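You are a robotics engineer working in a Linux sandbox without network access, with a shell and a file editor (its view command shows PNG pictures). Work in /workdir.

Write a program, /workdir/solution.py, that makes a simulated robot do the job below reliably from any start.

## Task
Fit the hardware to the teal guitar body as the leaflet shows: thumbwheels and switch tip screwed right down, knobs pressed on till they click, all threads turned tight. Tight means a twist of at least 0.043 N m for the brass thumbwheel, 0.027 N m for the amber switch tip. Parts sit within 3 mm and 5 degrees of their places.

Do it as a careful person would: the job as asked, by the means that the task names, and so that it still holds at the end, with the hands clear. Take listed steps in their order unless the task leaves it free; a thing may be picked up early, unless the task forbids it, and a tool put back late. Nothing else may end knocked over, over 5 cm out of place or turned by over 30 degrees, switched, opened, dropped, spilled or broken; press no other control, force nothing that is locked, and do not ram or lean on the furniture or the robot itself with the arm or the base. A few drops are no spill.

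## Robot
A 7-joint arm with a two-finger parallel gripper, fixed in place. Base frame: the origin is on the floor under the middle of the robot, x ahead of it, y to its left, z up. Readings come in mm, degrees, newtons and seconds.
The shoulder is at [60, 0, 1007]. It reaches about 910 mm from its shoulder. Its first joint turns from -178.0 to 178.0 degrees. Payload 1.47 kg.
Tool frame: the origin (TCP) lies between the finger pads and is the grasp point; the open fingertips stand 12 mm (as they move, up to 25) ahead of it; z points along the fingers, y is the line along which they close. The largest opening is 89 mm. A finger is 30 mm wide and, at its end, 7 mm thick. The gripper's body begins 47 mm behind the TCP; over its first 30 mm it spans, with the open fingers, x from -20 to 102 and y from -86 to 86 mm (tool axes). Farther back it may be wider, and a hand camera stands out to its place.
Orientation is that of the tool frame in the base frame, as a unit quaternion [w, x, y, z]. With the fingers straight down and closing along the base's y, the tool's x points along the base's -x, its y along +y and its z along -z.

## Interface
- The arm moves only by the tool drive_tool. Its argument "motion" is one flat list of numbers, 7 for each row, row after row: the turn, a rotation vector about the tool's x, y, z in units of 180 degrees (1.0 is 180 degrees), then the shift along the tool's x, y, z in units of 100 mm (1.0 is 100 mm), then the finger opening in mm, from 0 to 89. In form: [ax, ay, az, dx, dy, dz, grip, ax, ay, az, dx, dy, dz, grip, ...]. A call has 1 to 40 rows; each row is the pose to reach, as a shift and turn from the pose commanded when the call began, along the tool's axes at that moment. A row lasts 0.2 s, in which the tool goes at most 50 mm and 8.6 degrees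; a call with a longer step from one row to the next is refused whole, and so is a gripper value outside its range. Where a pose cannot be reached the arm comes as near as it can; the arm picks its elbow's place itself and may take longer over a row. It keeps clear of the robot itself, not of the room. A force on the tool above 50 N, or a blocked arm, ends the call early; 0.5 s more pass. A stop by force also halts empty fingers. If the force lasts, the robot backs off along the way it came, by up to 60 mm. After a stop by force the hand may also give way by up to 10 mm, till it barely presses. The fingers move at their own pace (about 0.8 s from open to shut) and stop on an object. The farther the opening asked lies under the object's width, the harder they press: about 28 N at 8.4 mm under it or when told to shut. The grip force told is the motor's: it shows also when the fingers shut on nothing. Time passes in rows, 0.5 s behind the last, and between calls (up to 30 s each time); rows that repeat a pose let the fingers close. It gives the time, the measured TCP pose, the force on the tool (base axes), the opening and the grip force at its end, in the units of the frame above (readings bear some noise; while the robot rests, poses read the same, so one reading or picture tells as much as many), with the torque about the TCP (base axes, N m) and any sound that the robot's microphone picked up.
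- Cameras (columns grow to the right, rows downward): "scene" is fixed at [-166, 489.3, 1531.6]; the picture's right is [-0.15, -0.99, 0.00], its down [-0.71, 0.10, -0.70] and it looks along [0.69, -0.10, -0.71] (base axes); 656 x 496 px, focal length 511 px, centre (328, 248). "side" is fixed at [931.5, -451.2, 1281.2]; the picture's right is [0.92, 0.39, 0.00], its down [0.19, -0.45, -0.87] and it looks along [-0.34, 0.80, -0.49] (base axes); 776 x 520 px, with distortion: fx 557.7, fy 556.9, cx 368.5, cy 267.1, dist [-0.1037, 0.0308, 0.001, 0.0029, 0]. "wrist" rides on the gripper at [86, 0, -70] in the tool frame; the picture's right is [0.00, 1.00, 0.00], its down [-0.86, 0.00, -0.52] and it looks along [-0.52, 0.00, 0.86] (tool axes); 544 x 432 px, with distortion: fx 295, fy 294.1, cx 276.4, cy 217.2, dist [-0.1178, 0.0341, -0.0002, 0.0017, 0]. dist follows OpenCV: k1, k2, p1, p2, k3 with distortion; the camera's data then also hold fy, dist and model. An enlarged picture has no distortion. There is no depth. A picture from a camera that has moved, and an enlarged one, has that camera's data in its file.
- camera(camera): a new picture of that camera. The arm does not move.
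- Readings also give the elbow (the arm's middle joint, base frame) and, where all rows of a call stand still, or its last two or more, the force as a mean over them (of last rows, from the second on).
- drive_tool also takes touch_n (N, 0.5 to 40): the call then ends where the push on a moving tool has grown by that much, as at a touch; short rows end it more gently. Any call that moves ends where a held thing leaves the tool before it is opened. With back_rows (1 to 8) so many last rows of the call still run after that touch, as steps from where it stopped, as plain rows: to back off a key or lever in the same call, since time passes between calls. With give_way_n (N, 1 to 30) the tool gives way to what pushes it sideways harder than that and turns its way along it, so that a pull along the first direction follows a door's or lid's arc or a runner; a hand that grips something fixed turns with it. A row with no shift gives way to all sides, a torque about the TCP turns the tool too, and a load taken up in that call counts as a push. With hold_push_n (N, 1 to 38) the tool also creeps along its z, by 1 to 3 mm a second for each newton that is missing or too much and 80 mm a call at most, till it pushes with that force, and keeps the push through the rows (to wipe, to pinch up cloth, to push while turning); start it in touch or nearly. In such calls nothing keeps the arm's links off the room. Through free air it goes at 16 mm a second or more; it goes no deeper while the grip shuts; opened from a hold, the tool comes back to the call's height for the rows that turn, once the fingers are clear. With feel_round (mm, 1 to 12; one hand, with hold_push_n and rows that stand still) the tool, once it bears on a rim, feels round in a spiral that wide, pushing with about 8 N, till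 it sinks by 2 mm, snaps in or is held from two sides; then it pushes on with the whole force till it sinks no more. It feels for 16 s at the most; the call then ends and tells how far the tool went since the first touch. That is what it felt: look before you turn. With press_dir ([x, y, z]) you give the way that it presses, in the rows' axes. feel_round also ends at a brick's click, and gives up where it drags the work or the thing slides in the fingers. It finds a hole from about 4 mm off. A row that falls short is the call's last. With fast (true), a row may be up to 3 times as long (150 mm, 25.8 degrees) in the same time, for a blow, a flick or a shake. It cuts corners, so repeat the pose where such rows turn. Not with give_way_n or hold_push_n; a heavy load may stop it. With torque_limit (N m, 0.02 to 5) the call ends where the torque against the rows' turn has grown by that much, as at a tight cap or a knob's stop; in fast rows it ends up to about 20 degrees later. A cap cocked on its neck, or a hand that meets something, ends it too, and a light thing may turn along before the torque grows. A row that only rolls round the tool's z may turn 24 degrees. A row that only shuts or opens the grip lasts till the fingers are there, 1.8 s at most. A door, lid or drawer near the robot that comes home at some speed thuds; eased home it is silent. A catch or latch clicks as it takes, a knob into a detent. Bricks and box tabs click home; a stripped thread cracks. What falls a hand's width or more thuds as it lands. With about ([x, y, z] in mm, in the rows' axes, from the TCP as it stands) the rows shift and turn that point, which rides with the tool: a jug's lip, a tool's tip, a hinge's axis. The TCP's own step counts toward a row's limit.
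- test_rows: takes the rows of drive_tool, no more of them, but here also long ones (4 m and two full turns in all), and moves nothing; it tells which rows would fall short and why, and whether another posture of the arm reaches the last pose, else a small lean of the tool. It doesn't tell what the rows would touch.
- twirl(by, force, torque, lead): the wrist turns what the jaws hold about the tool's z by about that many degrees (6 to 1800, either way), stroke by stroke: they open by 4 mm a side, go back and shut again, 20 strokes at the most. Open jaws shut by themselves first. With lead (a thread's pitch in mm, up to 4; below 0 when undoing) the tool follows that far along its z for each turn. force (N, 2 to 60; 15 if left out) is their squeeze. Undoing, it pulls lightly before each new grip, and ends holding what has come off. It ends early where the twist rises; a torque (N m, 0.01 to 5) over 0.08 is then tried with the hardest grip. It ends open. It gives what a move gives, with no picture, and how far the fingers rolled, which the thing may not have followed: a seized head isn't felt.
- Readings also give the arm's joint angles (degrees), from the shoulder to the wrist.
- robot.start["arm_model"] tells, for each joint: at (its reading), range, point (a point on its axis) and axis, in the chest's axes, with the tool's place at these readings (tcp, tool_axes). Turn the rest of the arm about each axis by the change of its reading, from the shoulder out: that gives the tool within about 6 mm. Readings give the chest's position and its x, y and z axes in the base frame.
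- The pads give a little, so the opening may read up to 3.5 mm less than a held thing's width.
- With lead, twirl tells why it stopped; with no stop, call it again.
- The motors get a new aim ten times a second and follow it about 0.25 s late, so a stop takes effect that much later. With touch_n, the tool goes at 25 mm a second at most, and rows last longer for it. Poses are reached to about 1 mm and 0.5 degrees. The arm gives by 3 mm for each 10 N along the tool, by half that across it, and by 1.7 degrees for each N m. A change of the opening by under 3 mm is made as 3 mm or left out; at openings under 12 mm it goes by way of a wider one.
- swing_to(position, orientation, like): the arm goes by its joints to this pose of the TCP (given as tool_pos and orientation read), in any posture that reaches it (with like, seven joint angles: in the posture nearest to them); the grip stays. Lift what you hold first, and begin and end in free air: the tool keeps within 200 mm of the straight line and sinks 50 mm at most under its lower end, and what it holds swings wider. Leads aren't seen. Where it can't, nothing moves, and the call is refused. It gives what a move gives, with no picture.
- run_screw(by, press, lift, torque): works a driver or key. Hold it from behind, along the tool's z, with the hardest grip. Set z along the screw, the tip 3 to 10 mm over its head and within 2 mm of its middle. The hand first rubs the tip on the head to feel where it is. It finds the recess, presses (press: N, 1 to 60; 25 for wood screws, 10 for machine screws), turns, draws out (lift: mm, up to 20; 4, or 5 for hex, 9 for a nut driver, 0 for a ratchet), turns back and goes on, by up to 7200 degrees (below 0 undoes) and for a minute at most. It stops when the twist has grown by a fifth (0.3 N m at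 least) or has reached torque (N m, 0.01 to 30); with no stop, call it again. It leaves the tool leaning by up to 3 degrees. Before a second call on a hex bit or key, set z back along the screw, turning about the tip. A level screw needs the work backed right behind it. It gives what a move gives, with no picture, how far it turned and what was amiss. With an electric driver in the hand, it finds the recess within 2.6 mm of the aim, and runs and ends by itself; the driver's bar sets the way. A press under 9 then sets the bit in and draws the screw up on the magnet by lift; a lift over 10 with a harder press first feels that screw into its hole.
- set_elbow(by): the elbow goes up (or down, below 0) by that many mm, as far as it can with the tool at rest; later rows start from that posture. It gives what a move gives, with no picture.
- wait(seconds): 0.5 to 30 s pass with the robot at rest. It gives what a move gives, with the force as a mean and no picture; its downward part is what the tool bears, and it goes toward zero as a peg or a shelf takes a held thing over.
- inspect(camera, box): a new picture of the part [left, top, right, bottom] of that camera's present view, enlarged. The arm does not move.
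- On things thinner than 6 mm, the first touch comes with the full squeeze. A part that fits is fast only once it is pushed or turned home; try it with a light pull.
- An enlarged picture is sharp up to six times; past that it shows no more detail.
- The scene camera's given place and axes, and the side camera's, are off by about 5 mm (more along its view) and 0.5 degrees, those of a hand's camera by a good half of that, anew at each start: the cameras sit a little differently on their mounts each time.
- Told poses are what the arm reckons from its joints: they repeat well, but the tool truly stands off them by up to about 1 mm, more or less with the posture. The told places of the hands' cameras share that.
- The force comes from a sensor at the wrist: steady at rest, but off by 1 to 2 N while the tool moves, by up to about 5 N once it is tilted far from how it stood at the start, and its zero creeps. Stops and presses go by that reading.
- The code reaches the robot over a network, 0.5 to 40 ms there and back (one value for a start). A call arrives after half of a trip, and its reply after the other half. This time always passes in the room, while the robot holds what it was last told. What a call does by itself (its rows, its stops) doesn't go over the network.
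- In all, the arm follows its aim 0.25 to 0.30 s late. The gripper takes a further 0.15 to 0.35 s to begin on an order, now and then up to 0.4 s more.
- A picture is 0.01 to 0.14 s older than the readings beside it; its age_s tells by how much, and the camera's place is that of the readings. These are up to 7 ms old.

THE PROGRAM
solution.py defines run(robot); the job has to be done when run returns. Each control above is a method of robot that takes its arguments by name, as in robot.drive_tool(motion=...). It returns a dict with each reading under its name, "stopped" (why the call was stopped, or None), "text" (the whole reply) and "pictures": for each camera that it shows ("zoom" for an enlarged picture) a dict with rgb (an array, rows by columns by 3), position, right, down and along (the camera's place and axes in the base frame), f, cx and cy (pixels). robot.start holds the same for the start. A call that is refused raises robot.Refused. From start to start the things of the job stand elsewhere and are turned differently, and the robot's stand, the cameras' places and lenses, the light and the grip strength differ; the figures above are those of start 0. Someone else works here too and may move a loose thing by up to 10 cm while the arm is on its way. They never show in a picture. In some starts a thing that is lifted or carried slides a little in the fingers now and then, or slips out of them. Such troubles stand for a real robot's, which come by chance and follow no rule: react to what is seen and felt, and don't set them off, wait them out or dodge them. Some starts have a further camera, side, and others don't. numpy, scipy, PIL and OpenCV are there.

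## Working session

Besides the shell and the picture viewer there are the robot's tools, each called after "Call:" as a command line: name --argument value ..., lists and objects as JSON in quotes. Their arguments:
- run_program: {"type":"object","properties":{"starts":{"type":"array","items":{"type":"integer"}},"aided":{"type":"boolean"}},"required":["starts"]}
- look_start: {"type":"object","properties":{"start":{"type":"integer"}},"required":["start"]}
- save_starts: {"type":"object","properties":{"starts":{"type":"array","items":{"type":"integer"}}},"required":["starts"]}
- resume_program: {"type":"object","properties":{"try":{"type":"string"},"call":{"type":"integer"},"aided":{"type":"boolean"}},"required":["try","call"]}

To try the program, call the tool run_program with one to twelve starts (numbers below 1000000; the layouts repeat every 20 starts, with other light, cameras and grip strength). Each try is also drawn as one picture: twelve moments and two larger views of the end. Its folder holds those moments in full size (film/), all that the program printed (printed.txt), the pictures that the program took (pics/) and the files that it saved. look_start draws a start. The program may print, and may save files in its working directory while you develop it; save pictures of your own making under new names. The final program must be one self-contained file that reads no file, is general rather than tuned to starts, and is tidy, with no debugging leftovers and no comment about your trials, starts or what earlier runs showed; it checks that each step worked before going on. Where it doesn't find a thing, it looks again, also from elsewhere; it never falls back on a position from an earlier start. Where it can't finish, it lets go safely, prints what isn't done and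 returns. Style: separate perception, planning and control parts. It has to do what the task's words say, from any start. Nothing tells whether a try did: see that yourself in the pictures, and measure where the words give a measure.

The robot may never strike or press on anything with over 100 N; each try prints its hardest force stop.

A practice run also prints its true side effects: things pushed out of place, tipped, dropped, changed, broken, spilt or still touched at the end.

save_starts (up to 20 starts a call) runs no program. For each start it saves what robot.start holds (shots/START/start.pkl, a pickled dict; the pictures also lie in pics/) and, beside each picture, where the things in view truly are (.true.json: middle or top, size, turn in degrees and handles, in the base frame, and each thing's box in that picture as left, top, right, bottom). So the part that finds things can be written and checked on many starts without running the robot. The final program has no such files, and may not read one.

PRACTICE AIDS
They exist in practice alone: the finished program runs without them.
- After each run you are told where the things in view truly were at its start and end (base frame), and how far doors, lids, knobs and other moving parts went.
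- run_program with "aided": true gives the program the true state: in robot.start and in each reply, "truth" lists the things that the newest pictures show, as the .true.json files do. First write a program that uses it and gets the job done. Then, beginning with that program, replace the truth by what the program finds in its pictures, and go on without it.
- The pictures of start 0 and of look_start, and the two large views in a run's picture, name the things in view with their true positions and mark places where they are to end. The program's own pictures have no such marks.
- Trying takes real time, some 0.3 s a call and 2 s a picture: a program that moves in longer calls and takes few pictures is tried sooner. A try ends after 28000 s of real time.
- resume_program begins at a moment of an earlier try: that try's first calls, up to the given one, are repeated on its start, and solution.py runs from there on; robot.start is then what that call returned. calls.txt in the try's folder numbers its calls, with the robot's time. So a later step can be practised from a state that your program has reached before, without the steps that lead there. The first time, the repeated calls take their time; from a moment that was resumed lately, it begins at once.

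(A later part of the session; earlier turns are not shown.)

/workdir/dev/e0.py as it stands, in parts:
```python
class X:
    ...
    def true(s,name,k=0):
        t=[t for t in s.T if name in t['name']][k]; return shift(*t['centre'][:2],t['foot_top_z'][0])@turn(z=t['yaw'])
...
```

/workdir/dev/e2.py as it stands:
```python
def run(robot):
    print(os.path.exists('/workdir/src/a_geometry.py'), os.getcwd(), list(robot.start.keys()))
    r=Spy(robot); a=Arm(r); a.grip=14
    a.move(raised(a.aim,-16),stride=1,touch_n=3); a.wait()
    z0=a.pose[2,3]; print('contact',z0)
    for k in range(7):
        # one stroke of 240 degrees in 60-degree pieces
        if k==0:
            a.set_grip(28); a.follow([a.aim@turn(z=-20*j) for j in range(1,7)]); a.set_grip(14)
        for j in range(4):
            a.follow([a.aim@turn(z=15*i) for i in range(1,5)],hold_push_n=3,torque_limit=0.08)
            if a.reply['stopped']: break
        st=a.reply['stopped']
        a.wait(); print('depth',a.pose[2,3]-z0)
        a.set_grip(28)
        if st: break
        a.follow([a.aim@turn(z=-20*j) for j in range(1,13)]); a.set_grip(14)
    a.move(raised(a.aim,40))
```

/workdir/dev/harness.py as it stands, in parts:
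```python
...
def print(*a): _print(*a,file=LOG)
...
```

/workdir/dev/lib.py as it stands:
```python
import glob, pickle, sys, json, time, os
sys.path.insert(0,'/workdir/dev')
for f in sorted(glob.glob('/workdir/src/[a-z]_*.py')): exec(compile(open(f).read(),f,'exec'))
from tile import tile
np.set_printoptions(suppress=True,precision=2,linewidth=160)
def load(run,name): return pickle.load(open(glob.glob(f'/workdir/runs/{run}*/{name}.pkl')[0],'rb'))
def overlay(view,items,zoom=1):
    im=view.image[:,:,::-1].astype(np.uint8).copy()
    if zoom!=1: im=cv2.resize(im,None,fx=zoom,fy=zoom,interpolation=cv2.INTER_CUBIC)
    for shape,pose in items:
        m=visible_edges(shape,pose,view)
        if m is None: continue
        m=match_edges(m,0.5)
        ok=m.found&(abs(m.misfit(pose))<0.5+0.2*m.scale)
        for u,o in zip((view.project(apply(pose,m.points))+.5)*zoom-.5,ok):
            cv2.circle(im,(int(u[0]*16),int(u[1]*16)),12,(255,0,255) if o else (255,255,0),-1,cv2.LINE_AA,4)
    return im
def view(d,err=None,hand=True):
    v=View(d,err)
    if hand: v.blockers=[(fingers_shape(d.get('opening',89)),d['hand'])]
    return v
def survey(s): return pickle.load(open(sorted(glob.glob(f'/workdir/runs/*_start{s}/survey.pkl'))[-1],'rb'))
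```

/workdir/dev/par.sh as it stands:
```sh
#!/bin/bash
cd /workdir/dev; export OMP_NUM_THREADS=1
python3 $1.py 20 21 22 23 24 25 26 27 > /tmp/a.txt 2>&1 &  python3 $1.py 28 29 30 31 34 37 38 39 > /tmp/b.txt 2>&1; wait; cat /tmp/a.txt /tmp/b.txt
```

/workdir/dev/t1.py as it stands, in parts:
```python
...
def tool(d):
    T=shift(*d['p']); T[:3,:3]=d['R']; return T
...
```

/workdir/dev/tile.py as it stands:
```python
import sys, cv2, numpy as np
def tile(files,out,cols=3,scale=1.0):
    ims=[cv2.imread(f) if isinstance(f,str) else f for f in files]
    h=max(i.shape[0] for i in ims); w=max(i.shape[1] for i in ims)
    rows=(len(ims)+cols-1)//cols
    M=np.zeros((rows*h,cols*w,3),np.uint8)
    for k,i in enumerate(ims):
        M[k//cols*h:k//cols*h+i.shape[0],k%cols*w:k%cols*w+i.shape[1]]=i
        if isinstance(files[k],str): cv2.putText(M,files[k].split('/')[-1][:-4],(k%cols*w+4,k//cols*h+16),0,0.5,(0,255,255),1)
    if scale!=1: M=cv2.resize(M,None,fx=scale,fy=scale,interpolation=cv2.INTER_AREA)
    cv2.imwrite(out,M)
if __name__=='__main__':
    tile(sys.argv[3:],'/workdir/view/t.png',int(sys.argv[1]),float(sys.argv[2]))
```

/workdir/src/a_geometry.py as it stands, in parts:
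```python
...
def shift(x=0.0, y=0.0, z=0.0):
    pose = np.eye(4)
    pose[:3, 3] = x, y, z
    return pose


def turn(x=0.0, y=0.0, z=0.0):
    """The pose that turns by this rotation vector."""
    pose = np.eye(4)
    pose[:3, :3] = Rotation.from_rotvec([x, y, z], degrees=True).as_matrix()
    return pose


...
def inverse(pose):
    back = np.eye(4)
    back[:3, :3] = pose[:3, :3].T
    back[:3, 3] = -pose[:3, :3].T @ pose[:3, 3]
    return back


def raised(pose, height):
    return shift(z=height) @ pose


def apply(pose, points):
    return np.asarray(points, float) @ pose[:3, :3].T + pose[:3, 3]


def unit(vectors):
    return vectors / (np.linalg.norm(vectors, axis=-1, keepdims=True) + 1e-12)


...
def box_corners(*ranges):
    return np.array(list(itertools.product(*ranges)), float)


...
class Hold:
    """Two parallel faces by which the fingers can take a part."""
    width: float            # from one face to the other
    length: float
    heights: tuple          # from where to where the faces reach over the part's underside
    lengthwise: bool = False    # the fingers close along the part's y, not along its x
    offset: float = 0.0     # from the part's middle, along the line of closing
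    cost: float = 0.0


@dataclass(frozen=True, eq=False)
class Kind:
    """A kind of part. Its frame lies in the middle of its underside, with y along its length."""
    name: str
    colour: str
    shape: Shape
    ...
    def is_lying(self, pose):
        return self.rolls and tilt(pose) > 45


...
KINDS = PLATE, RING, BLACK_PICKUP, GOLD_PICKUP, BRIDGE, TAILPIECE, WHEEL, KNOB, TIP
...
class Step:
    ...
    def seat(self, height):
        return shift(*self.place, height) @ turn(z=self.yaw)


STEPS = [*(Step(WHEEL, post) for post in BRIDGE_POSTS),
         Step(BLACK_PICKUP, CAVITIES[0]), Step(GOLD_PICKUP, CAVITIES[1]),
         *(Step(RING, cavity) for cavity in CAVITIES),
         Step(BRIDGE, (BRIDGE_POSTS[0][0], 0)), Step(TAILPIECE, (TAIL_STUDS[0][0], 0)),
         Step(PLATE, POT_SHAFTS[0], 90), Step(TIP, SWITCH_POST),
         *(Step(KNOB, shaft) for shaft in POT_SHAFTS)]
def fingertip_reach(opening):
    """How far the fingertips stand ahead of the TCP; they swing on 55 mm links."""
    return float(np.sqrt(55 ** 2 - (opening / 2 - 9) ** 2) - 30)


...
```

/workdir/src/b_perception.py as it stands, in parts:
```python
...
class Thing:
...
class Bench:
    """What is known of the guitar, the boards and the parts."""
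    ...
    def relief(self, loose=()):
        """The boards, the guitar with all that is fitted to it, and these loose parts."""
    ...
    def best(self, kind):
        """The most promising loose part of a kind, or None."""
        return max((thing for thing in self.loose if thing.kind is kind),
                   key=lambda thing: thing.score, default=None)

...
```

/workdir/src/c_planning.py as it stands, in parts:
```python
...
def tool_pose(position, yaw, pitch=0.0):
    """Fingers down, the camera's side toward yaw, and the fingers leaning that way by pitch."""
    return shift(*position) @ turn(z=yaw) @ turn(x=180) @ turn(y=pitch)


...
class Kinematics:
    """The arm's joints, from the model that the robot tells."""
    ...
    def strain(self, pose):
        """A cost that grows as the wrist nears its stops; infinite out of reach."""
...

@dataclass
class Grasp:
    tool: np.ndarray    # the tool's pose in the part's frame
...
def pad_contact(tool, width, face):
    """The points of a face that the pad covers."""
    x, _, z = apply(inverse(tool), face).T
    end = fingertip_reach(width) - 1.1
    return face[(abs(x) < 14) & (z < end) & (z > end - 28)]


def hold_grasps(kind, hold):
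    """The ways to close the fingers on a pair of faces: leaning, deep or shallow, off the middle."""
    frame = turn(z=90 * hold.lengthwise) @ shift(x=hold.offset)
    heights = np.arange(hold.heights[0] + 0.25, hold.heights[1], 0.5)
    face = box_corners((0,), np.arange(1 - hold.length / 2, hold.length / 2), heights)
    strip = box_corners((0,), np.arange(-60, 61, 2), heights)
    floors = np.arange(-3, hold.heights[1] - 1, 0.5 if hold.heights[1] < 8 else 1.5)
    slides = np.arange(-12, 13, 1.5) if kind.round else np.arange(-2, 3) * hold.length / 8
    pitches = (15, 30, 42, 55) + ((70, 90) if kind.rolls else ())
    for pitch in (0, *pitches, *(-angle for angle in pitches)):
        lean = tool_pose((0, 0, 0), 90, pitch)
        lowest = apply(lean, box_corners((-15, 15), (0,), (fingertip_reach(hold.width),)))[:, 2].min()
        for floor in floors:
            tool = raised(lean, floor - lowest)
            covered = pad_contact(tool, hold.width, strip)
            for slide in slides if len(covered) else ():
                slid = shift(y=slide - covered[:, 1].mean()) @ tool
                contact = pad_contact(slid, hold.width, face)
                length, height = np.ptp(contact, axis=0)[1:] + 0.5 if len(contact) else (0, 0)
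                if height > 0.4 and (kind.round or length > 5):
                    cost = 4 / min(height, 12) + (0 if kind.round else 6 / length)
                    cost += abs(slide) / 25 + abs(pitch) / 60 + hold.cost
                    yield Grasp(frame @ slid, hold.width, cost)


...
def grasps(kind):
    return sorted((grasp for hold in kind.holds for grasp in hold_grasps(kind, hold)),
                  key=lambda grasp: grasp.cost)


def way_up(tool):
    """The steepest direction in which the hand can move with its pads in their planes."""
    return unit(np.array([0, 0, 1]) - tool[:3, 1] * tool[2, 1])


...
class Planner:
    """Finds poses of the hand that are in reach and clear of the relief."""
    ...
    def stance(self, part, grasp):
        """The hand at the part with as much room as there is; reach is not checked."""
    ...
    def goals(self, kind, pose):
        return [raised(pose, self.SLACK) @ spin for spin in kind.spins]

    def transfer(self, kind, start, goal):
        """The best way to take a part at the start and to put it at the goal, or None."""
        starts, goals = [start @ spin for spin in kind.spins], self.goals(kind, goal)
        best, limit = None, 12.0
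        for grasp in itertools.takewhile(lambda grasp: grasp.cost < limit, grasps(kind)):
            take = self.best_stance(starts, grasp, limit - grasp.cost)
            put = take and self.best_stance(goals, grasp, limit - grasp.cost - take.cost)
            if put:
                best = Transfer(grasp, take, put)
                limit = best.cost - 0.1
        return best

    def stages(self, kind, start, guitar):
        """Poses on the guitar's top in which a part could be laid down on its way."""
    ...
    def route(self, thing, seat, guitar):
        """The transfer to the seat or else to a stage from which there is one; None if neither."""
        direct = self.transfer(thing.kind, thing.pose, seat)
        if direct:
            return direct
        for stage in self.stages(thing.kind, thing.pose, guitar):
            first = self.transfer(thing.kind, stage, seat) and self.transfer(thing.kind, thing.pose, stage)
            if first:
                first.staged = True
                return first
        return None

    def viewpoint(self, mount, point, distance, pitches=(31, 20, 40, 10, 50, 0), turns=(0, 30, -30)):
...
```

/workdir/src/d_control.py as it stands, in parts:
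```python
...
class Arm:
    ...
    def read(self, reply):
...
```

```bash
cd /workdir && ls runs/009_start4 runs/010_start4 runs/012_start4 | head -60; for r in 005 006 007 009 010 011 012; do echo == $r; cat runs/${r}_start4/log.txt runs/${r}_start4/printed.txt 2>/dev/null | tail -5 | cut -c1-260; done; grep -h "out of reach\|left the tool" runs/*/log.txt runs/*/printed.txt | cut -c1-400 | head
```

```text
runs/009_start4:
calls.txt
film
film.png
o001_on.jpg
o002_on.jpg
o003_m.jpg
o004_h.jpg
o005_g.jpg
o006_on.jpg
o007_on.jpg
pics
printed.txt
solution.py

runs/010_start4:
calls.txt
film
film.png
printed.txt
solution.py

runs/012_start4:
calls.txt
film
film.png
o001_on.jpg
pics
printed.txt
solution.py
== 005
     err [-1.3   0.   -0.09] [ 0.   -0.11 -0.  ]
  drive 22 {} t 56.2 p [554.2, -145.6, 1080.3] F [-1.0, -0.5, 0.3] w 0.0 22.8 q [53.5, -27.1, -61.2, 117.8, -26.3, 52.3, -175.1] stop None None []
     err [ 0.46 -0.23  0.11] [-0.    0.04 -0.17]
  drive 1 {} t 57.0 p [554.0, -145.2, 1079.9] F [-0.9, -0.4, 0.3] w 0.0 23.1 q [54.6, -28.0, -61.8, 117.9, -27.4, 52.6, -174.7] stop None None []
     err [ 0.26  0.17 -0.29] [-0.01  0.04  0.41]
== 006
depth [ 0.14 -0.16 -9.97]
   [42] twirl by=360 force=15 lead=0.7 t93.8 p[382.0,-59.0,819.5] F[0.0,-0.3,-0.2] T[0.04,0.0,0.0] w13.0/0.1 q[-68,-21,61,156,30,39,175] ['mean force: [0.11, -0.33, -0.11]', 'fingers rolled: 360.0', 'strokes: 3'] 
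depth [  0.04  -0.46 -10.47]
   [44] twirl by=360 force=15 lead=0.7 t121.7 p[381.7,-59.4,818.8] F[0.1,-0.3,-0.1] T[0.04,0.0,0.01] w13.0/0.0 q[-68,-21,62,156,31,39,175] ['mean force: [0.18, -0.46, -0.16]', 'fingers rolled: 360.0', 'strokes: 3'] 
depth [ -0.26  -0.86 -11.17]
== 007
   [39] drive 4r g14.0 hold_push_n=3 torque_limit=0.08 t118.1 p[381.7,-58.6,807.1] F[0.0,-0.5,0.9] T[0.04,0.0,-0.04] w19.4/21.8 q[-4,-9,-7,158,-2,32,-31] ['stopped in row 4: the torque grew by the amount asked; the commanded pose is now the measured one'] stop
   [40] wait seconds=0.5 t119.1 p[381.7,-58.6,807.1] F[0.1,-0.5,0.3] T[0.06,-0.02,-0.04] w19.4/21.9 q[-4,-9,-7,158,-2,32,-31]  
depth -5.0
   [41] drive 3r g28.0 t120.6 p[381.7,-58.6,807.1] F[0.0,-0.5,-0.1] T[0.06,-0.02,0.02] w27.7/0.0 q[-4,-9,-7,158,-2,32,-31]  
   [42] drive 1r g28.0 t121.4 p[381.1,-59.0,847.2] F[-0.2,-0.5,0.0] T[0.06,-0.04,0.01] w27.7/0.1 q[-4,-16,-7,156,-3,41,-30]  
== 009
   [102] drive 3r g6.0 t307.6 p[313.9,-82.9,816.0] F[-0.1,-0.3,0.0] T[0.05,-0.01,0.12] w12.2/27.8 q[-26,-24,10,169,7,36,66]  
   [103] drive 3r g6.0 t308.7 p[313.9,-82.8,816.0] F[0.2,0.0,0.2] T[0.05,0.02,0.08] w12.2/28.0 q[-27,-25,11,169,7,36,70]  
   [104] drive 3r g6.0 t309.9 p[313.9,-82.9,816.0] F[-0.2,-0.3,0.0] T[0.01,-0.04,0.07] w11.9/28.2 q[-28,-24,12,168,8,36,74]  
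   [105] drive 3r g24.0 t311.4 p[314.0,-82.9,816.0] F[-0.1,-0.3,0.1] T[0.03,-0.03,0.0] w24.5/0.0 q[-28,-24,12,168,8,36,74]  
   [106] drive 1r g24.0 t312.2 p[313.8,-82.5,855.9] F[-0.1,-0.5,0.0] T[0.05,-0.04,-0.01] w24.5/0.1 q[-27,-33,11,166,8,46,74]  
== 010
joint angles: [-19.0, -9.3, 9.2, 157.5, 2.7, 31.7, 115.2]
elbow: [66.0, 7.1, 1305.1]
joints allow a turn about the tool's z of: [60.0, -300.0]
chest position: [-0.0, 0.0, 1006.9]
chest axes: [[1.0, 0.0, 0.0], [0.0, 1.0, 0.0], [0.0, 0.0, 1.0]]
== 011
   [46] wait seconds=0.5 t253.5 p[466.6,65.7,859.2] F[0.0,-0.4,-0.2] T[0.05,-0.02,0.0] w32.0/27.6 q[122,-116,-61,130,-94,129,-175]  
plate bottom at [-172.52   50.68   53.76]
   [48] drive 3r g42.0 t255.2 p[466.6,65.7,859.2] F[0.0,-0.5,0.1] T[0.05,-0.02,0.01] w41.8/0.1 q[122,-116,-61,130,-94,129,-175]  
   [49] drive 3r g42.0 t256.4 p[467.4,64.5,898.6] F[0.0,-0.4,-0.1] T[0.05,-0.03,0.0] w41.8/0.1 q[117,-100,-63,127,-82,118,-175]  
plate ends at [-140.31   78.96   -2.76    0.05   -0.05   89.9 ] 0.05714285714285714
== 012
   [23] drive 2r g0.0 t227.6 p[313.8,-32.6,828.4] F[-14.4,0.6,36.3] T[0.08,0.38,0.04] w0.0/21.8 q[-10,-30,4,170,3,40,-11]  
   [24] drive 8r g0.0 touch_n=2 t228.7 p[313.5,-32.6,828.8] F[-1.2,-0.3,2.1] T[0.03,0.04,-0.01] w0.0/22.1 q[-10,-30,4,170,3,40,-11] ["stopped in row 3: the force on the tool changed by as much as was asked; the commanded pose now lies on the row's line, as far
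   [25] wait seconds=0.5 t229.7 p[313.1,-32.2,828.8] F[1.1,-0.9,2.5] T[0.03,-0.05,0.0] w0.0/22.2 q[-10,-30,4,170,3,40,-11]  
sank 1.2000000000000455
   [27] drive 1r g0.0 t230.4 p[312.4,-31.9,858.2] F[-0.1,-0.4,0.0] T[0.06,-0.02,0.01] w0.0/23.0 q[-10,-36,4,168,3,48,-11]  
out of reach, approached as far as the arm can: row 7 (row 7: joint 7 at its end (1 is at the shoulder); short by 18.0 mm and 3.0 degrees)
chest axes: [[1.0, -0.0001, 0.0], [0.0001, 1.0, 0.0], [0.0, 0.0, 1.0]] dict_keys(['stopped', 'text', 'time', 'tool_pos', 'orientation', 'force', 'ft_torque', 'gripper_width', 'finger_force', 'joint angles', 'elbow', 'out of reach, approached as far as the arm can', "joints allow a turn about the tool's z of", 'chest position', 'chest axes', 'truth', 'pictures'])
   [109] drive 4r g26.0 t134.0 p[331.4,214.6,784.1] F[0.2,0.1,1.2] T[0.02,0.03,0.0] w25.2/0.0 q[6,-2,33,154,2,27,35] ['stopped in row 1: the held thing left the tool; the commanded pose is now the measured one'] stopped in row 1: the held thing left the tool; the commanded pose is now the measured one
   [37] drive 30r g26.0 t244.8 p[468.1,63.8,875.7] F[-0.1,-0.2,-0.1] T[0.03,-0.03,0.0] w32.0/27.3 q[120,-110,-62,129,-89,124,-175] ['out of reach, approached as far as the arm can: row 23 (row 23: joint 7 at its end (1 is at the shoulder); short by 12.0 mm and 9.0 degrees)'] 
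   [40] drive 6r g26.0 t246.4 p[467.6,64.6,874.2] F[-0.2,-0.2,0.0] T[0.02,-0.04,0.0] w32.0/27.3 q[120,-110,-62,129,-89,124,-175] ['out of reach, approached as far as the arm can: row 1 (row 1: joint 7 at its end (1 is at the shoulder); short by 15.0 mm and 6.0 degrees)'] 
   [41] drive 4r g26.0 t247.2 p[467.6,64.5,874.4] F[-0.2,-0.2,-0.1] T[0.01,-0.03,-0.01] w32.0/27.7 q[120,-110,-62,129,-89,124,-175] ['out of reach, approached as far as the arm can: row 1 (row 1: joint 7 at its end (1 is at the shoulder); short by 17.0 mm and 8.0 degrees)'] 
   [42] drive 4r g26.0 t247.9 p[467.6,64.5,874.4] F[-0.1,-0.3,0.0] T[0.02,-0.01,0.0] w32.0/27.6 q[120,-110,-62,129,-89,124,-175] ['out of reach, approached as far as the arm can: row 1 (row 1: joint 7 at its end (1 is at the shoulder); short by 17.0 mm and 8.0 degrees)'] 
   [43] drive 4r g26.0 t248.7 p[467.6,64.5,874.4] F[-0.1,-0.2,0.0] T[0.02,-0.02,0.0] w32.0/27.0 q[120,-110,-62,129,-89,124,-175] ['out of reach, approached as far as the arm can: row 1 (row 1: joint 7 at its end (1 is at the shoulder); short by 17.0 mm and 8.0 degrees)'] 
```

```bash
cd /workdir/dev && cat > t24.py <<'E'
from lib import *
ims=[]
for s in (26,24):
    d=survey(s)
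    for k in (2,3): ims.append(d['survey'][k]['rgb'][:,:,::-1])
cv2.imwrite('/tmp/m.png',np.vstack([np.hstack(ims[:2]),np.hstack(ims[2:])]))
E
python3 t24.py
```

```text
(no output)
```

View /tmp/m.png

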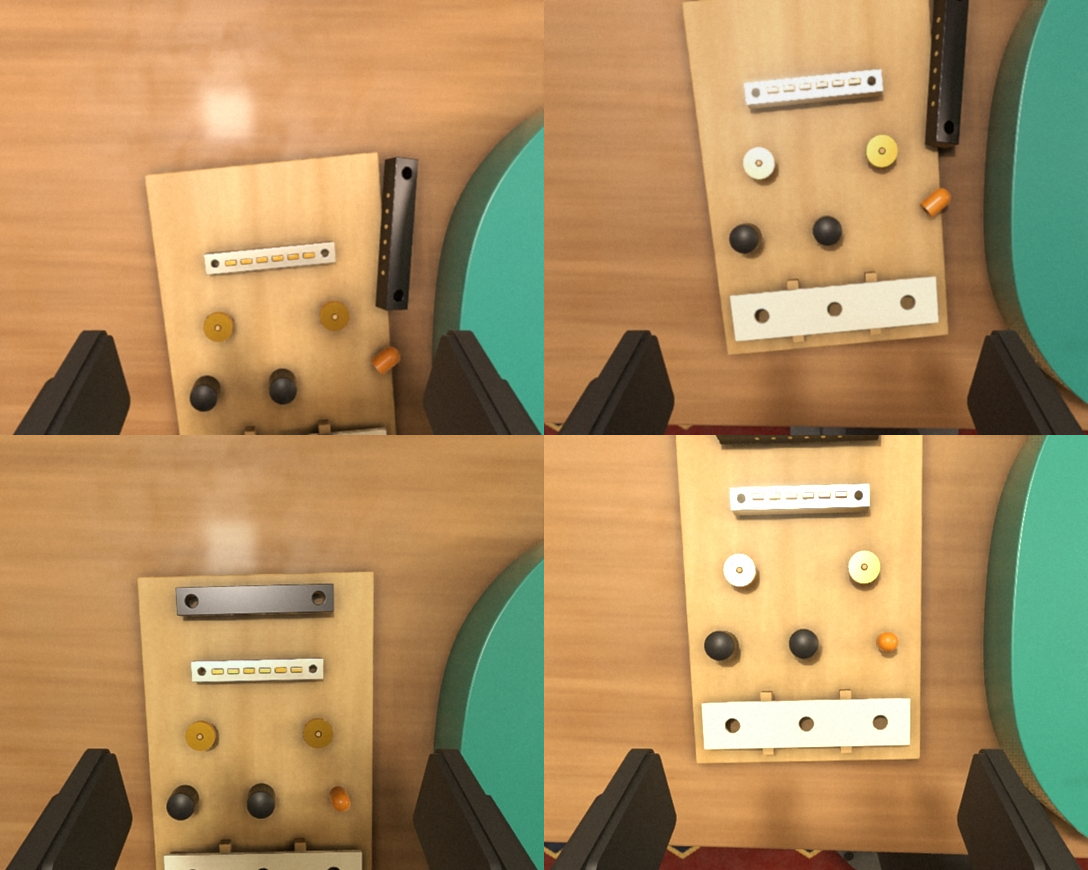

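```bash
cd /workdir && ls runs/002_start0 runs/002_start0/pics runs/003_start0 runs/003_start0/pics runs/008_start4 | tr '\n' ' '; grep -A12 -i tailpiece shots/6/pics/000_scene.true.json | head -40; python3 - <<'E'
import json
t=json.load(open('/workdir/shots/6/pics/000_scene.true.json'))
print({k:v for k,v in t.items() if k!='things'})
for x in t['things']: print(x)
E
```

```text
runs/002_start0: calls.txt film film.png pics printed.txt solution.py  runs/002_start0/pics: 000_scene.json 000_scene.png 000_side.json 000_side.png 000_wrist.json 000_wrist.png 001_zoom.json 001_zoom.png 002_zoom.json 002_zoom.png 003_zoom.json 003_zoom.png 004_zoom.json 004_zoom.png 005_zoom.json 005_zoom.png 006_zoom.json 006_zoom.png 007_zoom.json 007_zoom.png 008_zoom.json 008_zoom.png 009_zoom.json 009_zoom.png  runs/003_start0: calls.txt film film.png pics printed.txt solution.py v0.pkl v1.pkl v10.pkl v11.pkl v12.pkl v13.pkl v2.pkl v3.pkl v4.pkl v5.pkl v6.pkl v7.pkl v8.pkl v9.pkl  runs/003_start0/pics: 000_scene.json 000_scene.png 000_side.json 000_side.png 000_wrist.json 000_wrist.png 003_wrist.json 003_wrist.png 004_zoom.json 004_zoom.png 008_wrist.json 008_wrist.png 009_zoom.json 009_zoom.png 012_wrist.json 012_wrist.png 013_zoom.json 013_zoom.png 017_wrist.json 017_wrist.png 018_zoom.json 018_zoom.png 021_wrist.json 021_wrist.png 022_zoom.json 022_zoom.png 026_wrist.json 026_wrist.png 027_zoom.json 027_zoom.png 030_wrist.json 030_wrist.png 031_zoom.json 031_zoom.png  runs/008_start4: calls.txt film film.png fingers.pkl o001_cal.jpg o002_cal.jpg o003_m.jpg o004_h.jpg o005_g.jpg o006_on.jpg o007_end.jpg o008_m.jpg o009_h.jpg o010_g.jpg o011_on.jpg o012_end.jpg o013_m.jpg o014_h.jpg o015_g.jpg o016_on.jpg o017_end.jpg o018_m.jpg o019_h.jpg o020_g.jpg o021_on.jpg o022_end.jpg o023_m.jpg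 o024_h.jpg o025_g.jpg o026_on.jpg pics printed.txt solution.py state.pkl {"time_s": 0.0, "things": [{"name": "teal guitar body", "centre": [528.0, 284.0, 773.0], "size": [428.0, 325.0, 66.0], "yaw": -44.0, "tilt": 0, "foot_top_z": [740.0, 806.0], "box": [211, 170, 409, 354]}, {"name": "black bridge pickup", "centre": [758.0, 135.0, 761.0], "size": [38.0, 70.0, 26.0], "yaw": -135.0, "tilt": 0, "foot_top_z": [748.0, 774.0], "box": [349, 157, 379, 187]}, {"name": "cream pickup ring", "centre": [695.0, 50.0, 752.0], "size": [47.0, 92.0, 8.0], "yaw": -47.0, "tilt": 0, "foot_top_z": [748.0, 756.0], "box": [383, 174, 428, 206]}, {"name": "gold neck pickup", "centre": [837.0, 74.0, 761.0], "size": [38.0, 70.0, 26.0], "yaw": -47.0, "tilt": 0, "foot_top_z": [748.0, 774.0], "box": [367, 132, 398, 159]}, {"name": "cream pickup ring", "centre": [750.0, -8.0, 752.0], "size": [47.0, 92.0, 8.0], "yaw": -47.0, "tilt": 0, "foot_top_z": [748.0, 756.0], "box": [409, 159, 447, 186]}, {"name": "six-saddle bridge", "centre": [327.0, 555.0, 755.0], "size": [14.0, 88.0, 15.0], "yaw": 51.0, "tilt": 0, "foot_top_z": [748.0, 762.0], "box": [172, 340, 206, 382]}, {"name": "black tailpiece", "centre": [400.0, 505.0, 752.0], "size": [18.0, 102.0, 13.0], "yaw": 132.0, "tilt": 21, "foot_top_z": [740.0, 764.0], "box": [192, 308, 236, 342]}, {"name": "white control plate", "centre": [236.0, 441.0, 757.0], "size": [140.0, 32.0, 3.0], "yaw": -39.0, "tilt": 0, "foot_top_z": [756.0, 759.0], "box": [225, 361, 281, 431]}, {"name": "brass thumbwheel", "centre": [268.0, 545.0, 757.0], "size": [20.0, 20.0, 5.0], "yaw": -39.0, "tilt": 0, "foot_top_z": [755.0, 760.0], "box": [189, 381, 201, 392]}, {"name": "black dome knob", "centre": [227.0, 517.0, 757.0], "size": [20.0, 20.0, 19.0], "yaw": -39.0, "tilt": 0, "foot_top_z":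 [748.0, 767.0], "box": [206, 399, 218, 413]}, {"name": "brass thumbwheel", "centre": [331.0, 495.0, 757.0], "size": [20.0, 20.0, 5.0], "yaw": -39.0, "tilt": 0, "foot_top_z": [755.0, 760.0], "box": [215, 348, 226, 359]}, {"name": "black dome knob", "centre": [270.0, 483.0, 757.0], "size": [20.0, 20.0, 19.0], "yaw": -39.0, "tilt": 0, "foot_top_z": [748.0, 767.0], "box": [224, 375, 235, 389]}, {"name": "amber switch tip", "centre": [336.0, 445.0, 754.0], "size": [12.0, 12.0, 19.0], "yaw": -125.0, "tilt": 90, "foot_top_z": [748.0, 760.0], "box": [243, 344, 250, 354]}, {"name": "pickup board", "centre": [766.0, 62.0, 744.0], "size": [160.0, 240.0, 8.0], "yaw": -47.0, "tilt": 0, "foot_top_z": [740.0, 748.0], "box": [333, 131, 449, 216]}]}
{'time_s': 0.0}
{'name': 'teal guitar body', 'centre': [528.0, 284.0, 773.0], 'size': [428.0, 325.0, 66.0], 'yaw': -44.0, 'tilt': 0, 'foot_top_z': [740.0, 806.0], 'box': [211, 170, 409, 354]}
{'name': 'black bridge pickup', 'centre': [758.0, 135.0, 761.0], 'size': [38.0, 70.0, 26.0], 'yaw': -135.0, 'tilt': 0, 'foot_top_z': [748.0, 774.0], 'box': [349, 157, 379, 187]}
{'name': 'cream pickup ring', 'centre': [695.0, 50.0, 752.0], 'size': [47.0, 92.0, 8.0], 'yaw': -47.0, 'tilt': 0, 'foot_top_z': [748.0, 756.0], 'box': [383, 174, 428, 206]}
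{'name': 'gold neck pickup', 'centre': [837.0, 74.0, 761.0], 'size': [38.0, 70.0, 26.0], 'yaw': -47.0, 'tilt': 0, 'foot_top_z': [748.0, 774.0], 'box': [367, 132, 398, 159]}
{'name': 'cream pickup ring', 'centre': [750.0, -8.0, 752.0], 'size': [47.0, 92.0, 8.0], 'yaw': -47.0, 'tilt': 0, 'foot_top_z': [748.0, 756.0], 'box': [409, 159, 447, 186]}
{'name': 'six-saddle bridge', 'centre': [327.0, 555.0, 755.0], 'size': [14.0, 88.0, 15.0], 'yaw': 51.0, 'tilt': 0, 'foot_top_z': [748.0, 762.0], 'box': [172, 340, 206, 382]}
{'name': 'black tailpiece', 'centre': [400.0, 505.0, 752.0], 'size': [18.0, 102.0, 13.0], 'yaw': 132.0, 'tilt': 21, 'foot_top_z': [740.0, 764.0], 'box': [192, 308, 236, 342]}
{'name': 'white control plate', 'centre': [236.0, 441.0, 757.0], 'size': [140.0, 32.0, 3.0], 'yaw': -39.0, 'tilt': 0, 'foot_top_z': [756.0, 759.0], 'box': [225, 361, 281, 431]}
{'name': 'brass thumbwheel', 'centre': [268.0, 545.0, 757.0], 'size': [20.0, 20.0, 5.0], 'yaw': -39.0, 'tilt': 0, 'foot_top_z': [755.0, 760.0], 'box': [189, 381, 201, 392]}
{'name': 'black dome knob', 'centre': [227.0, 517.0, 757.0], 'size': [20.0, 20.0, 19.0], 'yaw': -39.0, 'tilt': 0, 'foot_top_z': [748.0, 767.0], 'box': [206, 399, 218, 413]}
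{'name': 'brass thumbwheel', 'centre': [331.0, 495.0, 757.0], 'size': [20.0, 20.0, 5.0], 'yaw': -39.0, 'tilt': 0, 'foot_top_z': [755.0, 760.0], 'box': [215, 348, 226, 359]}
{'name': 'black dome knob', 'centre': [270.0, 483.0, 757.0], 'size': [20.0, 20.0, 19.0], 'yaw': -39.0, 'tilt': 0, 'foot_top_z': [748.0, 767.0], 'box': [224, 375, 235, 389]}
{'name': 'amber switch tip', 'centre': [336.0, 445.0, 754.0], 'size': [12.0, 12.0, 19.0], 'yaw': -125.0, 'tilt': 90, 'foot_top_z': [748.0, 760.0], 'box': [243, 344, 250, 354]}
{'name': 'pickup board', 'centre': [766.0, 62.0, 744.0], 'size': [160.0, 240.0, 8.0], 'yaw': -47.0, 'tilt': 0, 'foot_top_z': [740.0, 748.0], 'box': [333, 131, 449, 216]}
```

```bash
cd /workdir && python3 - <<'E'
import cv2,numpy as np,glob
fs=sorted(glob.glob('runs/003_start0/pics/*zoom.png'))+sorted(glob.glob('runs/002_start0/pics/*zoom.png'))
ims=[cv2.resize(cv2.imread(f),(320,250)) for f in fs][:16]
for im,f in zip(ims,fs): cv2.putText(im,f[5:8]+f[-13:-9],(5,20),0,0.7,(0,0,255),2)
cv2.imwrite('/tmp/m.png',np.vstack([np.hstack(ims[k:k+4]) for k in range(0,16,4)]))
E
```

```text
(no output)
```

View /tmp/m.png

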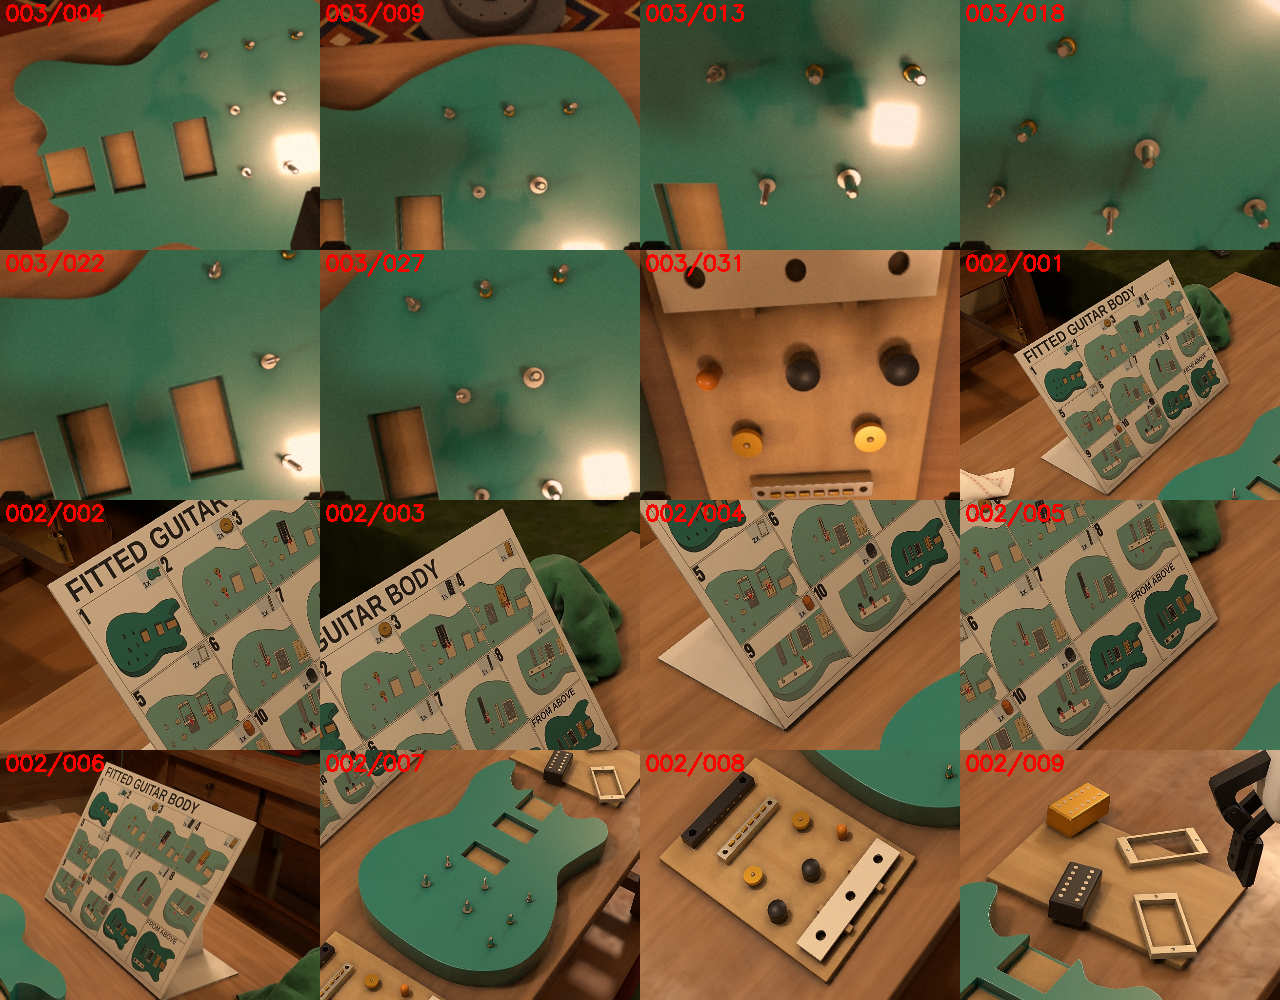

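```bash
cd /workdir && python3 - <<'E'
import re
p='src/c_planning.py'; s=open(p).read()
s=s.replace('''        for stage in self.stages(thing.kind, thing.pose, guitar):
            first = self.transfer(thing.kind, stage, seat) and self.transfer(thing.kind, thing.pose, stage)
            if first:
                first.staged = True
                return first
        return None
''','''        stages = (stage for stage in self.stages(thing.kind, thing.pose, guitar)
                  if self.transfer(thing.kind, stage, seat))
        for stage in itertools.islice(stages, 3):
            for start in (thing.pose, levelled(thing)):
                first = self.transfer(thing.kind, start, stage)
                if first:
                    first.staged = True
                    return first
        return None
''')
s=s.replace('''@dataclass
class Stance:''','''def levelled(thing):
    """The part's pose if it did not lean sideways."""
    across, along = unit(thing.pose[:3, 0] * (1, 1, 0)), thing.pose[:3, 1]
    up = unit(np.cross(across, along))
    pose = shift(*thing.middle)
    pose[:3, :3] = np.c_[across, np.cross(up, across), up]
    return pose @ shift(*-thing.kind.shape.middle)


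@dataclass
class Stance:''')
open(p,'w').write(s)
E
ls /tmp/bench2*.pkl | wc -l; time dev/par.sh t22
```

```text
10
20 pick w70 f12.0 c2.7 o82/82 p42/42 r-25/-103 2s | ring STAGED w10 f0.0 c3.7 o22/22 p15/15 r-1/-83 2s | plat w32 f-1.0 c2.7 o44/44 p0/0 r-66/-86 0s
21 plat w32 f-1.0 c2.5 o44/44 p0/0 r-35/-75 0s | tip NOPLAN
22 pick w70 f12.0 c2.0 o82/82 p5/15 r47/88 1s | plat w32 f-1.0 c2.5 o44/44 p0/0 r-45/-68 0s | tip NOPLAN
23 plat w32 f-1.0 c2.7 o44/44 p0/0 r-50/-87 0s
24 thum w20 f-3.0 c0.8 o32/32 p0/0 r5/5 0s | thum w20 f-3.0 c0.8 o32/32 p0/0 r-5/3 0s | pick w38 f15.0 c0.8 o50/50 p0/0 r-44/-19 0s | pick w38 f15.0 c0.8 o50/50 p0/0 r-18/-30 0s | ring w47 f0.0 c1.3 o59/59 p7/0 r72/-19 0s | ring w47 f1.5 c1.5 o59/59 p0/0 r-53/-30 0s | brid w14 f1.5 c1.0 o26/26 p0/0 r-65/-11 0s | tail w18 f4.5 c0.9 o30/30 p0/0 r-67/-3 0s | plat w32 f-1.0 c2.6 o44/44 p0/0 r-55/81 0s | tip w12 f4.5 c0.5 o24/24 p0/0 r-4/-5 0s | knob w20 f4.5 c0.5 o32/32 p0/0 r3/6 0s | knob w20 f4.5 c0.5 o32/32 p0/0 r-5/2 0s
25 plat w32 f-1.0 c2.7 o44/44 p0/0 r-65/84 0s | tip NOPLAN
26 tail STAGED w18 f7.5 c1.3 o30/30 p3/0 r14/1 0s | plat w32 f-1.0 c2.7 o44/44 p0/0 r-73/84 0s | tip NOPLAN
27 plat w32 f-1.0 c2.6 o44/44 p0/0 r-66/-87 0s
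28 plat w32 f-1.0 c2.6 o44/44 p0/0 r-57/84 0s | tip NOPLAN
29 plat w32 f-1.0 c2.6 o44/44 p0/0 r-49/-79 0s
30 plat w32 f-1.0 c2.6 o44/44 p0/0 r-49/-79 0s
31 plat w32 f-1.0 c2.6 o44/44 p0/0 r-48/-87 0s
34 plat w32 f-1.0 c2.6 o44/44 p0/0 r-63/86 0s
37 plat w32 f-1.0 c2.6 o44/44 p0/0 r-54/-85 0s | knob w20 f-3.0 c4.9 o32/32 p36/55 r-43/77 1s
38 plat w32 f-1.0 c2.6 o44/44 p0/0 r-53/-80 0s | knob NOPLAN
39 plat w32 f-1.0 c2.6 o44/44 p0/0 r-49/-76 0s | tip NOPLAN
real	0m49.726s
user	1m25.275s
sys	0m0.597s
```

```bash
cd /workdir/dev && cat > t23.py <<'E'
from lib import *
kin=Kinematics(pickle.load(open('/workdir/shots/0/start.pkl','rb')))
for s,k in ((21,9),(38,11)):
    G,boards,L=pickle.load(open(f'/tmp/bench{s}.pkl','rb')); b=Bench(G); b.boards=boards; b.loose=[Thing(KINDS[j],p,sc) for j,p,sc in L]
    for st in STEPS[:k]: b.loose.remove(b.best(st.kind)); b.fitted[st]=st.seat(st.kind.home)
    st=STEPS[k]; t=b.best(st.kind); b.loose.remove(t); P=Planner(kin,b.relief(b.loose)); K=st.kind
    print(s,K.name,(inverse(G)@t.pose).round(2)[:3],len(grasps(K)))
    import collections
    S=list(P.stages(K,t.pose,G))
    for pose in [t.pose,S[0],S[4]]:
      C=collections.Counter(); t0=time.time(); print(pose[:3,2:].T)
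      for g in grasps(K):
        pitch=round(np.degrees(np.arctan2(g.tool[1,2],-g.tool[2,2])))
        A=[x for x in (P.stance(pose@sp,g) for sp in K.spins) if x]
        if not A: continue
        a=any(kin.strain(raised(x.tool,60))<9 for x in A)
        B=[x for x in (P.stance(q,g) for q in P.goals(K,G@st.seat(K.rest))) if x]; bb=any(kin.strain(raised(x.tool,60))<9 for x in B)
        for n,v in (('takefree',A),('takeik',a),('putfree',B),('putik',bb),('both',a and bb)):
            if v: C[pitch,n]+=1
      for p in sorted({p for p,_ in C}): print('  ',p,{n:c for (q,n),c in C.items() if q==p})
E
python3 t23.py
```

```text
21 switch tip [[  -0.1     0.     -1.   -234.36]
 [  -1.     -0.      0.1   -33.21]
 [  -0.      1.      0.    -28.5 ]] 1803
[[  0.07   1.     0.  ]
 [392.8  234.93 753.37]]
   -90 {'takefree': 22, 'takeik': 22}
   90 {'takefree': 22, 'takeik': 22}
[[ -0.96  -0.29   0.  ]
 [523.59 139.   788.1 ]]
   -90 {'takefree': 22, 'takeik': 22}
   90 {'takefree': 22}
[[ -0.85   0.53   0.  ]
 [535.57  64.29 788.12]]
   -90 {'takefree': 22, 'takeik': 22}
   90 {'takefree': 22, 'takeik': 22}
38 knob [[  -0.01    0.      1.   -417.51]
 [   1.      0.      0.01  -58.3 ]
 [  -0.      1.     -0.    -31.8 ]] 1799
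[[  0.71  -0.7   -0.  ]
 [ 80.4  591.58 749.43]]
   -30 {'takefree': 1, 'putfree': 1, 'putik': 1}
[[ -0.55  -0.84   0.  ]
 [388.76 500.99 791.48]]
   -90 {'takefree': 44, 'takeik': 44}
   -70 {'takefree': 12, 'takeik': 12}
   -55 {'takefree': 2, 'takeik': 2, 'putfree': 2, 'putik': 2, 'both': 2}
   -42 {'takefree': 3, 'takeik': 3, 'putfree': 3, 'putik': 3, 'both': 3}
   -30 {'takefree': 5, 'takeik': 5, 'putfree': 5, 'putik': 5, 'both': 5}
   70 {'takefree': 12}
   90 {'takefree': 44}
[[ -0.99  -0.16   0.  ]
 [448.98 455.18 791.54]]
   -90 {'takefree': 44, 'takeik': 44}
   -70 {'takefree': 12, 'takeik': 12}
   -55 {'takefree': 2, 'takeik': 2, 'putfree': 2, 'putik': 2, 'both': 2}
   -42 {'takefree': 3, 'putfree': 3, 'putik': 3}
   -30 {'takefree': 3, 'putfree': 3, 'putik': 3}
   55 {'takefree': 2, 'takeik': 2, 'putfree': 2, 'putik': 2, 'both': 2}
   70 {'takefree': 12, 'takeik': 12}
   90 {'takefree': 44, 'takeik': 44}
```

```bash
cd /workdir && python3 - <<'E'
p='src/c_planning.py'; s=open(p).read()
a=s.index('def hold_grasps'); b=s.index('def way_up')
s=s[:a]+'''def leaning_hand(pitch, width):
    """The hand closing along x at this pitch, and the corners of its fingertips."""
    tool = tool_pose((0, 0, 0), 90, pitch)
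    return tool, apply(tool, box_corners((-15, 15), (0,), (fingertip_reach(width),)))


def standing_tools(kind, hold):
    """The hand at a standing part: leaning, deep or shallow, off the middle; each with its cost."""
    strip = box_corners((0,), np.arange(-60, 61, 2), hold.levels)
    floors = np.arange(-3, hold.heights[1] - 1, 0.5 if hold.heights[1] < 8 else 1.5)
    slides = np.arange(-12, 13, 3) if kind.round else np.arange(-2, 3) * hold.length / 8
    for pitch, floor in itertools.product((0, 15, -15, 30, -30, 42, -42, 55, -55), floors):
        tool, corners = leaning_hand(pitch, hold.width)
        tool = raised(tool, floor - corners[:, 2].min())
        covered = pad_contact(tool, hold.width, strip)
        for slide in slides if len(covered) else ():
            yield shift(y=slide - covered[:, 1].mean()) @ tool, abs(slide) / 25 + abs(pitch) / 60


def lying_tools(kind, hold):
    """The hand at a round part on its side: a corner of the fingertips reaches nearly to the floor."""
    for side, pitch, gap, height in itertools.product(
            (1, -1), (30, 36, 42, 48, 55, 62, 70, 90), (0.6, 1.5, 3), np.arange(2, 15, 1.5)):
        tool, corners = leaning_hand(side * pitch, hold.width)
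        _, y, z = corners.mean(0) if pitch == 90 else corners[(side * corners[:, 1]).argmax()]
        yield shift(0, side * (hold.width / 2 - gap) - y, height - z) @ tool, abs(height - 7) / 25


@lru_cache(maxsize=None)
def grasps(kind, lying):
    """The ways to close the fingers on a part, best first; more contact makes a better grasp."""
    found = []
    for hold in kind.holds:
        frame = turn(z=90 * hold.lengthwise) @ shift(x=hold.offset)
        face = box_corners((0,), np.arange(1 - hold.length / 2, hold.length / 2), hold.levels)
        for tool, cost in (lying_tools if lying else standing_tools)(kind, hold):
            contact = pad_contact(tool, hold.width, face)
            length, height = np.ptp(contact, axis=0)[1:] + 0.5 if len(contact) else (0, 0)
            if height > 0.4 and (kind.round or length > 5):
                cost += hold.cost + 4 / min(height, 12) + (0 if kind.round else 6 / length)
                found.append(Grasp(frame @ tool, hold.width, cost))
    return sorted(found, key=lambda grasp: grasp.cost)


'''+s[b:]
s=s.replace('''        best, limit = None, 12.0
        for grasp in itertools.takewhile(lambda grasp: grasp.cost < limit, grasps(kind)):
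''','''        best, limit = None, 12.0
        for grasp in grasps(kind, kind.is_lying(start)):
            if grasp.cost >= limit:
                break
''')
open(p,'w').write(s)
p='src/a_geometry.py'; s=open(p).read()
s=s.replace('''    cost: float = 0.0


@dataclass(frozen=True, eq=False)''','''    cost: float = 0.0

    @property
    def levels(self):
        return np.arange(self.heights[0] + 0.25, self.heights[1], 0.5)


@dataclass(frozen=True, eq=False)''')
open(p,'w').write(s)
E
cd dev; sed -i 's/len(grasps(K))/len(grasps(K,True))/; s/in grasps(K):/in grasps(K,True):/' t23.py; python3 t23.py; ./par.sh t22 | sed 's/plat [^|]*//' | grep -v '^24'
```

```text
21 switch tip [[  -0.1     0.     -1.   -234.36]
 [  -1.     -0.      0.1   -33.21]
 [  -0.      1.      0.    -28.5 ]] 432
[[  0.07   1.     0.  ]
 [392.8  234.93 753.37]]
   -90 {'takefree': 27, 'takeik': 27}
   -70 {'takefree': 27}
   -62 {'takefree': 27}
   -55 {'takefree': 27}
   -48 {'takefree': 27, 'putfree': 3, 'putik': 3}
   -42 {'takefree': 27, 'putfree': 8, 'putik': 6}
   -36 {'takefree': 27, 'putfree': 16, 'putik': 12}
   -30 {'takefree': 9, 'putfree': 8, 'putik': 8}
   55 {'takefree': 6, 'takeik': 6}
   62 {'takefree': 27, 'takeik': 27}
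   70 {'takefree': 27, 'takeik': 27}
   90 {'takefree': 27, 'takeik': 27}
[[ -0.96  -0.29   0.  ]
 [523.59 139.   788.1 ]]
   -90 {'takefree': 27, 'takeik': 27}
   -70 {'takefree': 27, 'takeik': 27}
   -62 {'takefree': 27, 'takeik': 27}
   -55 {'takefree': 27, 'takeik': 27}
   -48 {'takefree': 27, 'takeik': 27, 'putfree': 3, 'putik': 3, 'both': 3}
   -42 {'takefree': 27, 'takeik': 27, 'putfree': 8, 'putik': 6, 'both': 6}
   -36 {'takefree': 27, 'takeik': 27, 'putfree': 16, 'putik': 12, 'both': 12}
   -30 {'takefree': 27, 'takeik': 27, 'putfree': 23, 'putik': 23, 'both': 23}
   55 {'takefree': 9}
   62 {'takefree': 27}
   70 {'takefree': 27}
   90 {'takefree': 27}
[[ -0.85   0.53   0.  ]
 [535.57  64.29 788.12]]
   -90 {'takefree': 27, 'takeik': 27}
   -70 {'takefree': 27, 'takeik': 27}
   -62 {'takefree': 27, 'takeik': 27}
   -55 {'takefree': 27, 'takeik': 27}
   -48 {'takefree': 27, 'putfree': 3, 'putik': 3}
   -42 {'takefree': 27, 'putfree': 8, 'putik': 6}
   -36 {'takefree': 27, 'putfree': 16, 'putik': 12}
   -30 {'takefree': 15, 'putfree': 15, 'putik': 15}
   55 {'takefree': 17, 'takeik': 17}
   62 {'takefree': 27, 'takeik': 27}
   70 {'takefree': 27, 'takeik': 27}
   90 {'takefree': 27, 'takeik': 27}
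38 knob [[  -0.01    0.      1.   -417.51]
 [   1.      0.      0.01  -58.3 ]
 [  -0.      1.     -0.    -31.8 ]] 432
[[  0.71  -0.7   -0.  ]
 [ 80.4  591.58 749.43]]
   -90 {'takefree': 9, 'takeik': 9}
   -70 {'takefree': 27, 'takeik': 27}
   -62 {'takefree': 27, 'takeik': 27}
   -55 {'takefree': 27, 'takeik': 27}
   -48 {'takefree': 27, 'takeik': 27}
   -42 {'takefree': 27}
   -36 {'takefree': 25}
   -30 {'takefree': 22, 'putfree': 4, 'putik': 4}
   55 {'takefree': 27, 'takeik': 27}
   62 {'takefree': 27, 'takeik': 27}
   70 {'takefree': 27, 'takeik': 27}
   90 {'takefree': 9, 'takeik': 9}
[[ -0.55  -0.84   0.  ]
 [388.76 500.99 791.48]]
   -90 {'takefree': 27, 'takeik': 27}
   -70 {'takefree': 27, 'takeik': 27}
   -62 {'takefree': 27, 'takeik': 27}
   -55 {'takefree': 27, 'takeik': 27}
   -48 {'takefree': 27, 'takeik': 27}
   -42 {'takefree': 27, 'takeik': 27}
   -36 {'takefree': 27, 'takeik': 27}
   -30 {'takefree': 27, 'takeik': 27, 'putfree': 8, 'putik': 8, 'both': 8}
   55 {'takefree': 9}
   62 {'takefree': 27}
   70 {'takefree': 27}
   90 {'takefree': 27}
[[ -0.99  -0.16   0.  ]
 [448.98 455.18 791.54]]
   -90 {'takefree': 27, 'takeik': 27}
   -70 {'takefree': 27, 'takeik': 27}
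   -62 {'takefree': 27, 'takeik': 27}
   -55 {'takefree': 27, 'takeik': 27}
   -48 {'takefree': 27, 'takeik': 27}
   -42 {'takefree': 27}
   -36 {'takefree': 27}
   -30 {'takefree': 15, 'putfree': 5, 'putik': 5}
   48 {'takefree': 8, 'takeik': 8}
   55 {'takefree': 27, 'takeik': 27}
   62 {'takefree': 27, 'takeik': 27}
   70 {'takefree': 27, 'takeik': 21}
   90 {'takefree': 27, 'takeik': 27}
20 pick w70 f12.0 c2.7 o82/82 p42/42 r-25/-103 2s | ring STAGED w10 f0.0 c3.7 o22/22 p15/15 r-1/-83 2s | 
21 | tip STAGED w12 f-8.5 c0.8 o24/24 p0/0 r130/0 1s
22 pick w70 f12.0 c2.0 o82/82 p5/15 r47/88 1s | | tip STAGED w12 f-8.5 c0.5 o24/24 p0/0 r-21/0 1s
23 
25 | tip w12 f-8.3 c3.3 o24/24 p42/48 r6/-93 0s
26 tail STAGED w18 f7.5 c1.3 o30/30 p3/0 r14/1 0s | | tip STAGED w12 f-8.5 c0.8 o24/24 p1/0 r-117/0 1s
27 
28 | tip w12 f-8.3 c5.2 o20/24 p43/48 r35/101 1s
29 
30 
31 
34 
37 | knob STAGED w20 f-1.0 c1.1 o32/32 p1/0 r136/0 1s
38 | knob STAGED w20 f-11.5 c0.6 o32/32 p0/0 r-48/0 1s
39 | tip STAGED w12 f-8.5 c0.5 o24/24 p1/0 r41/0 1s
```

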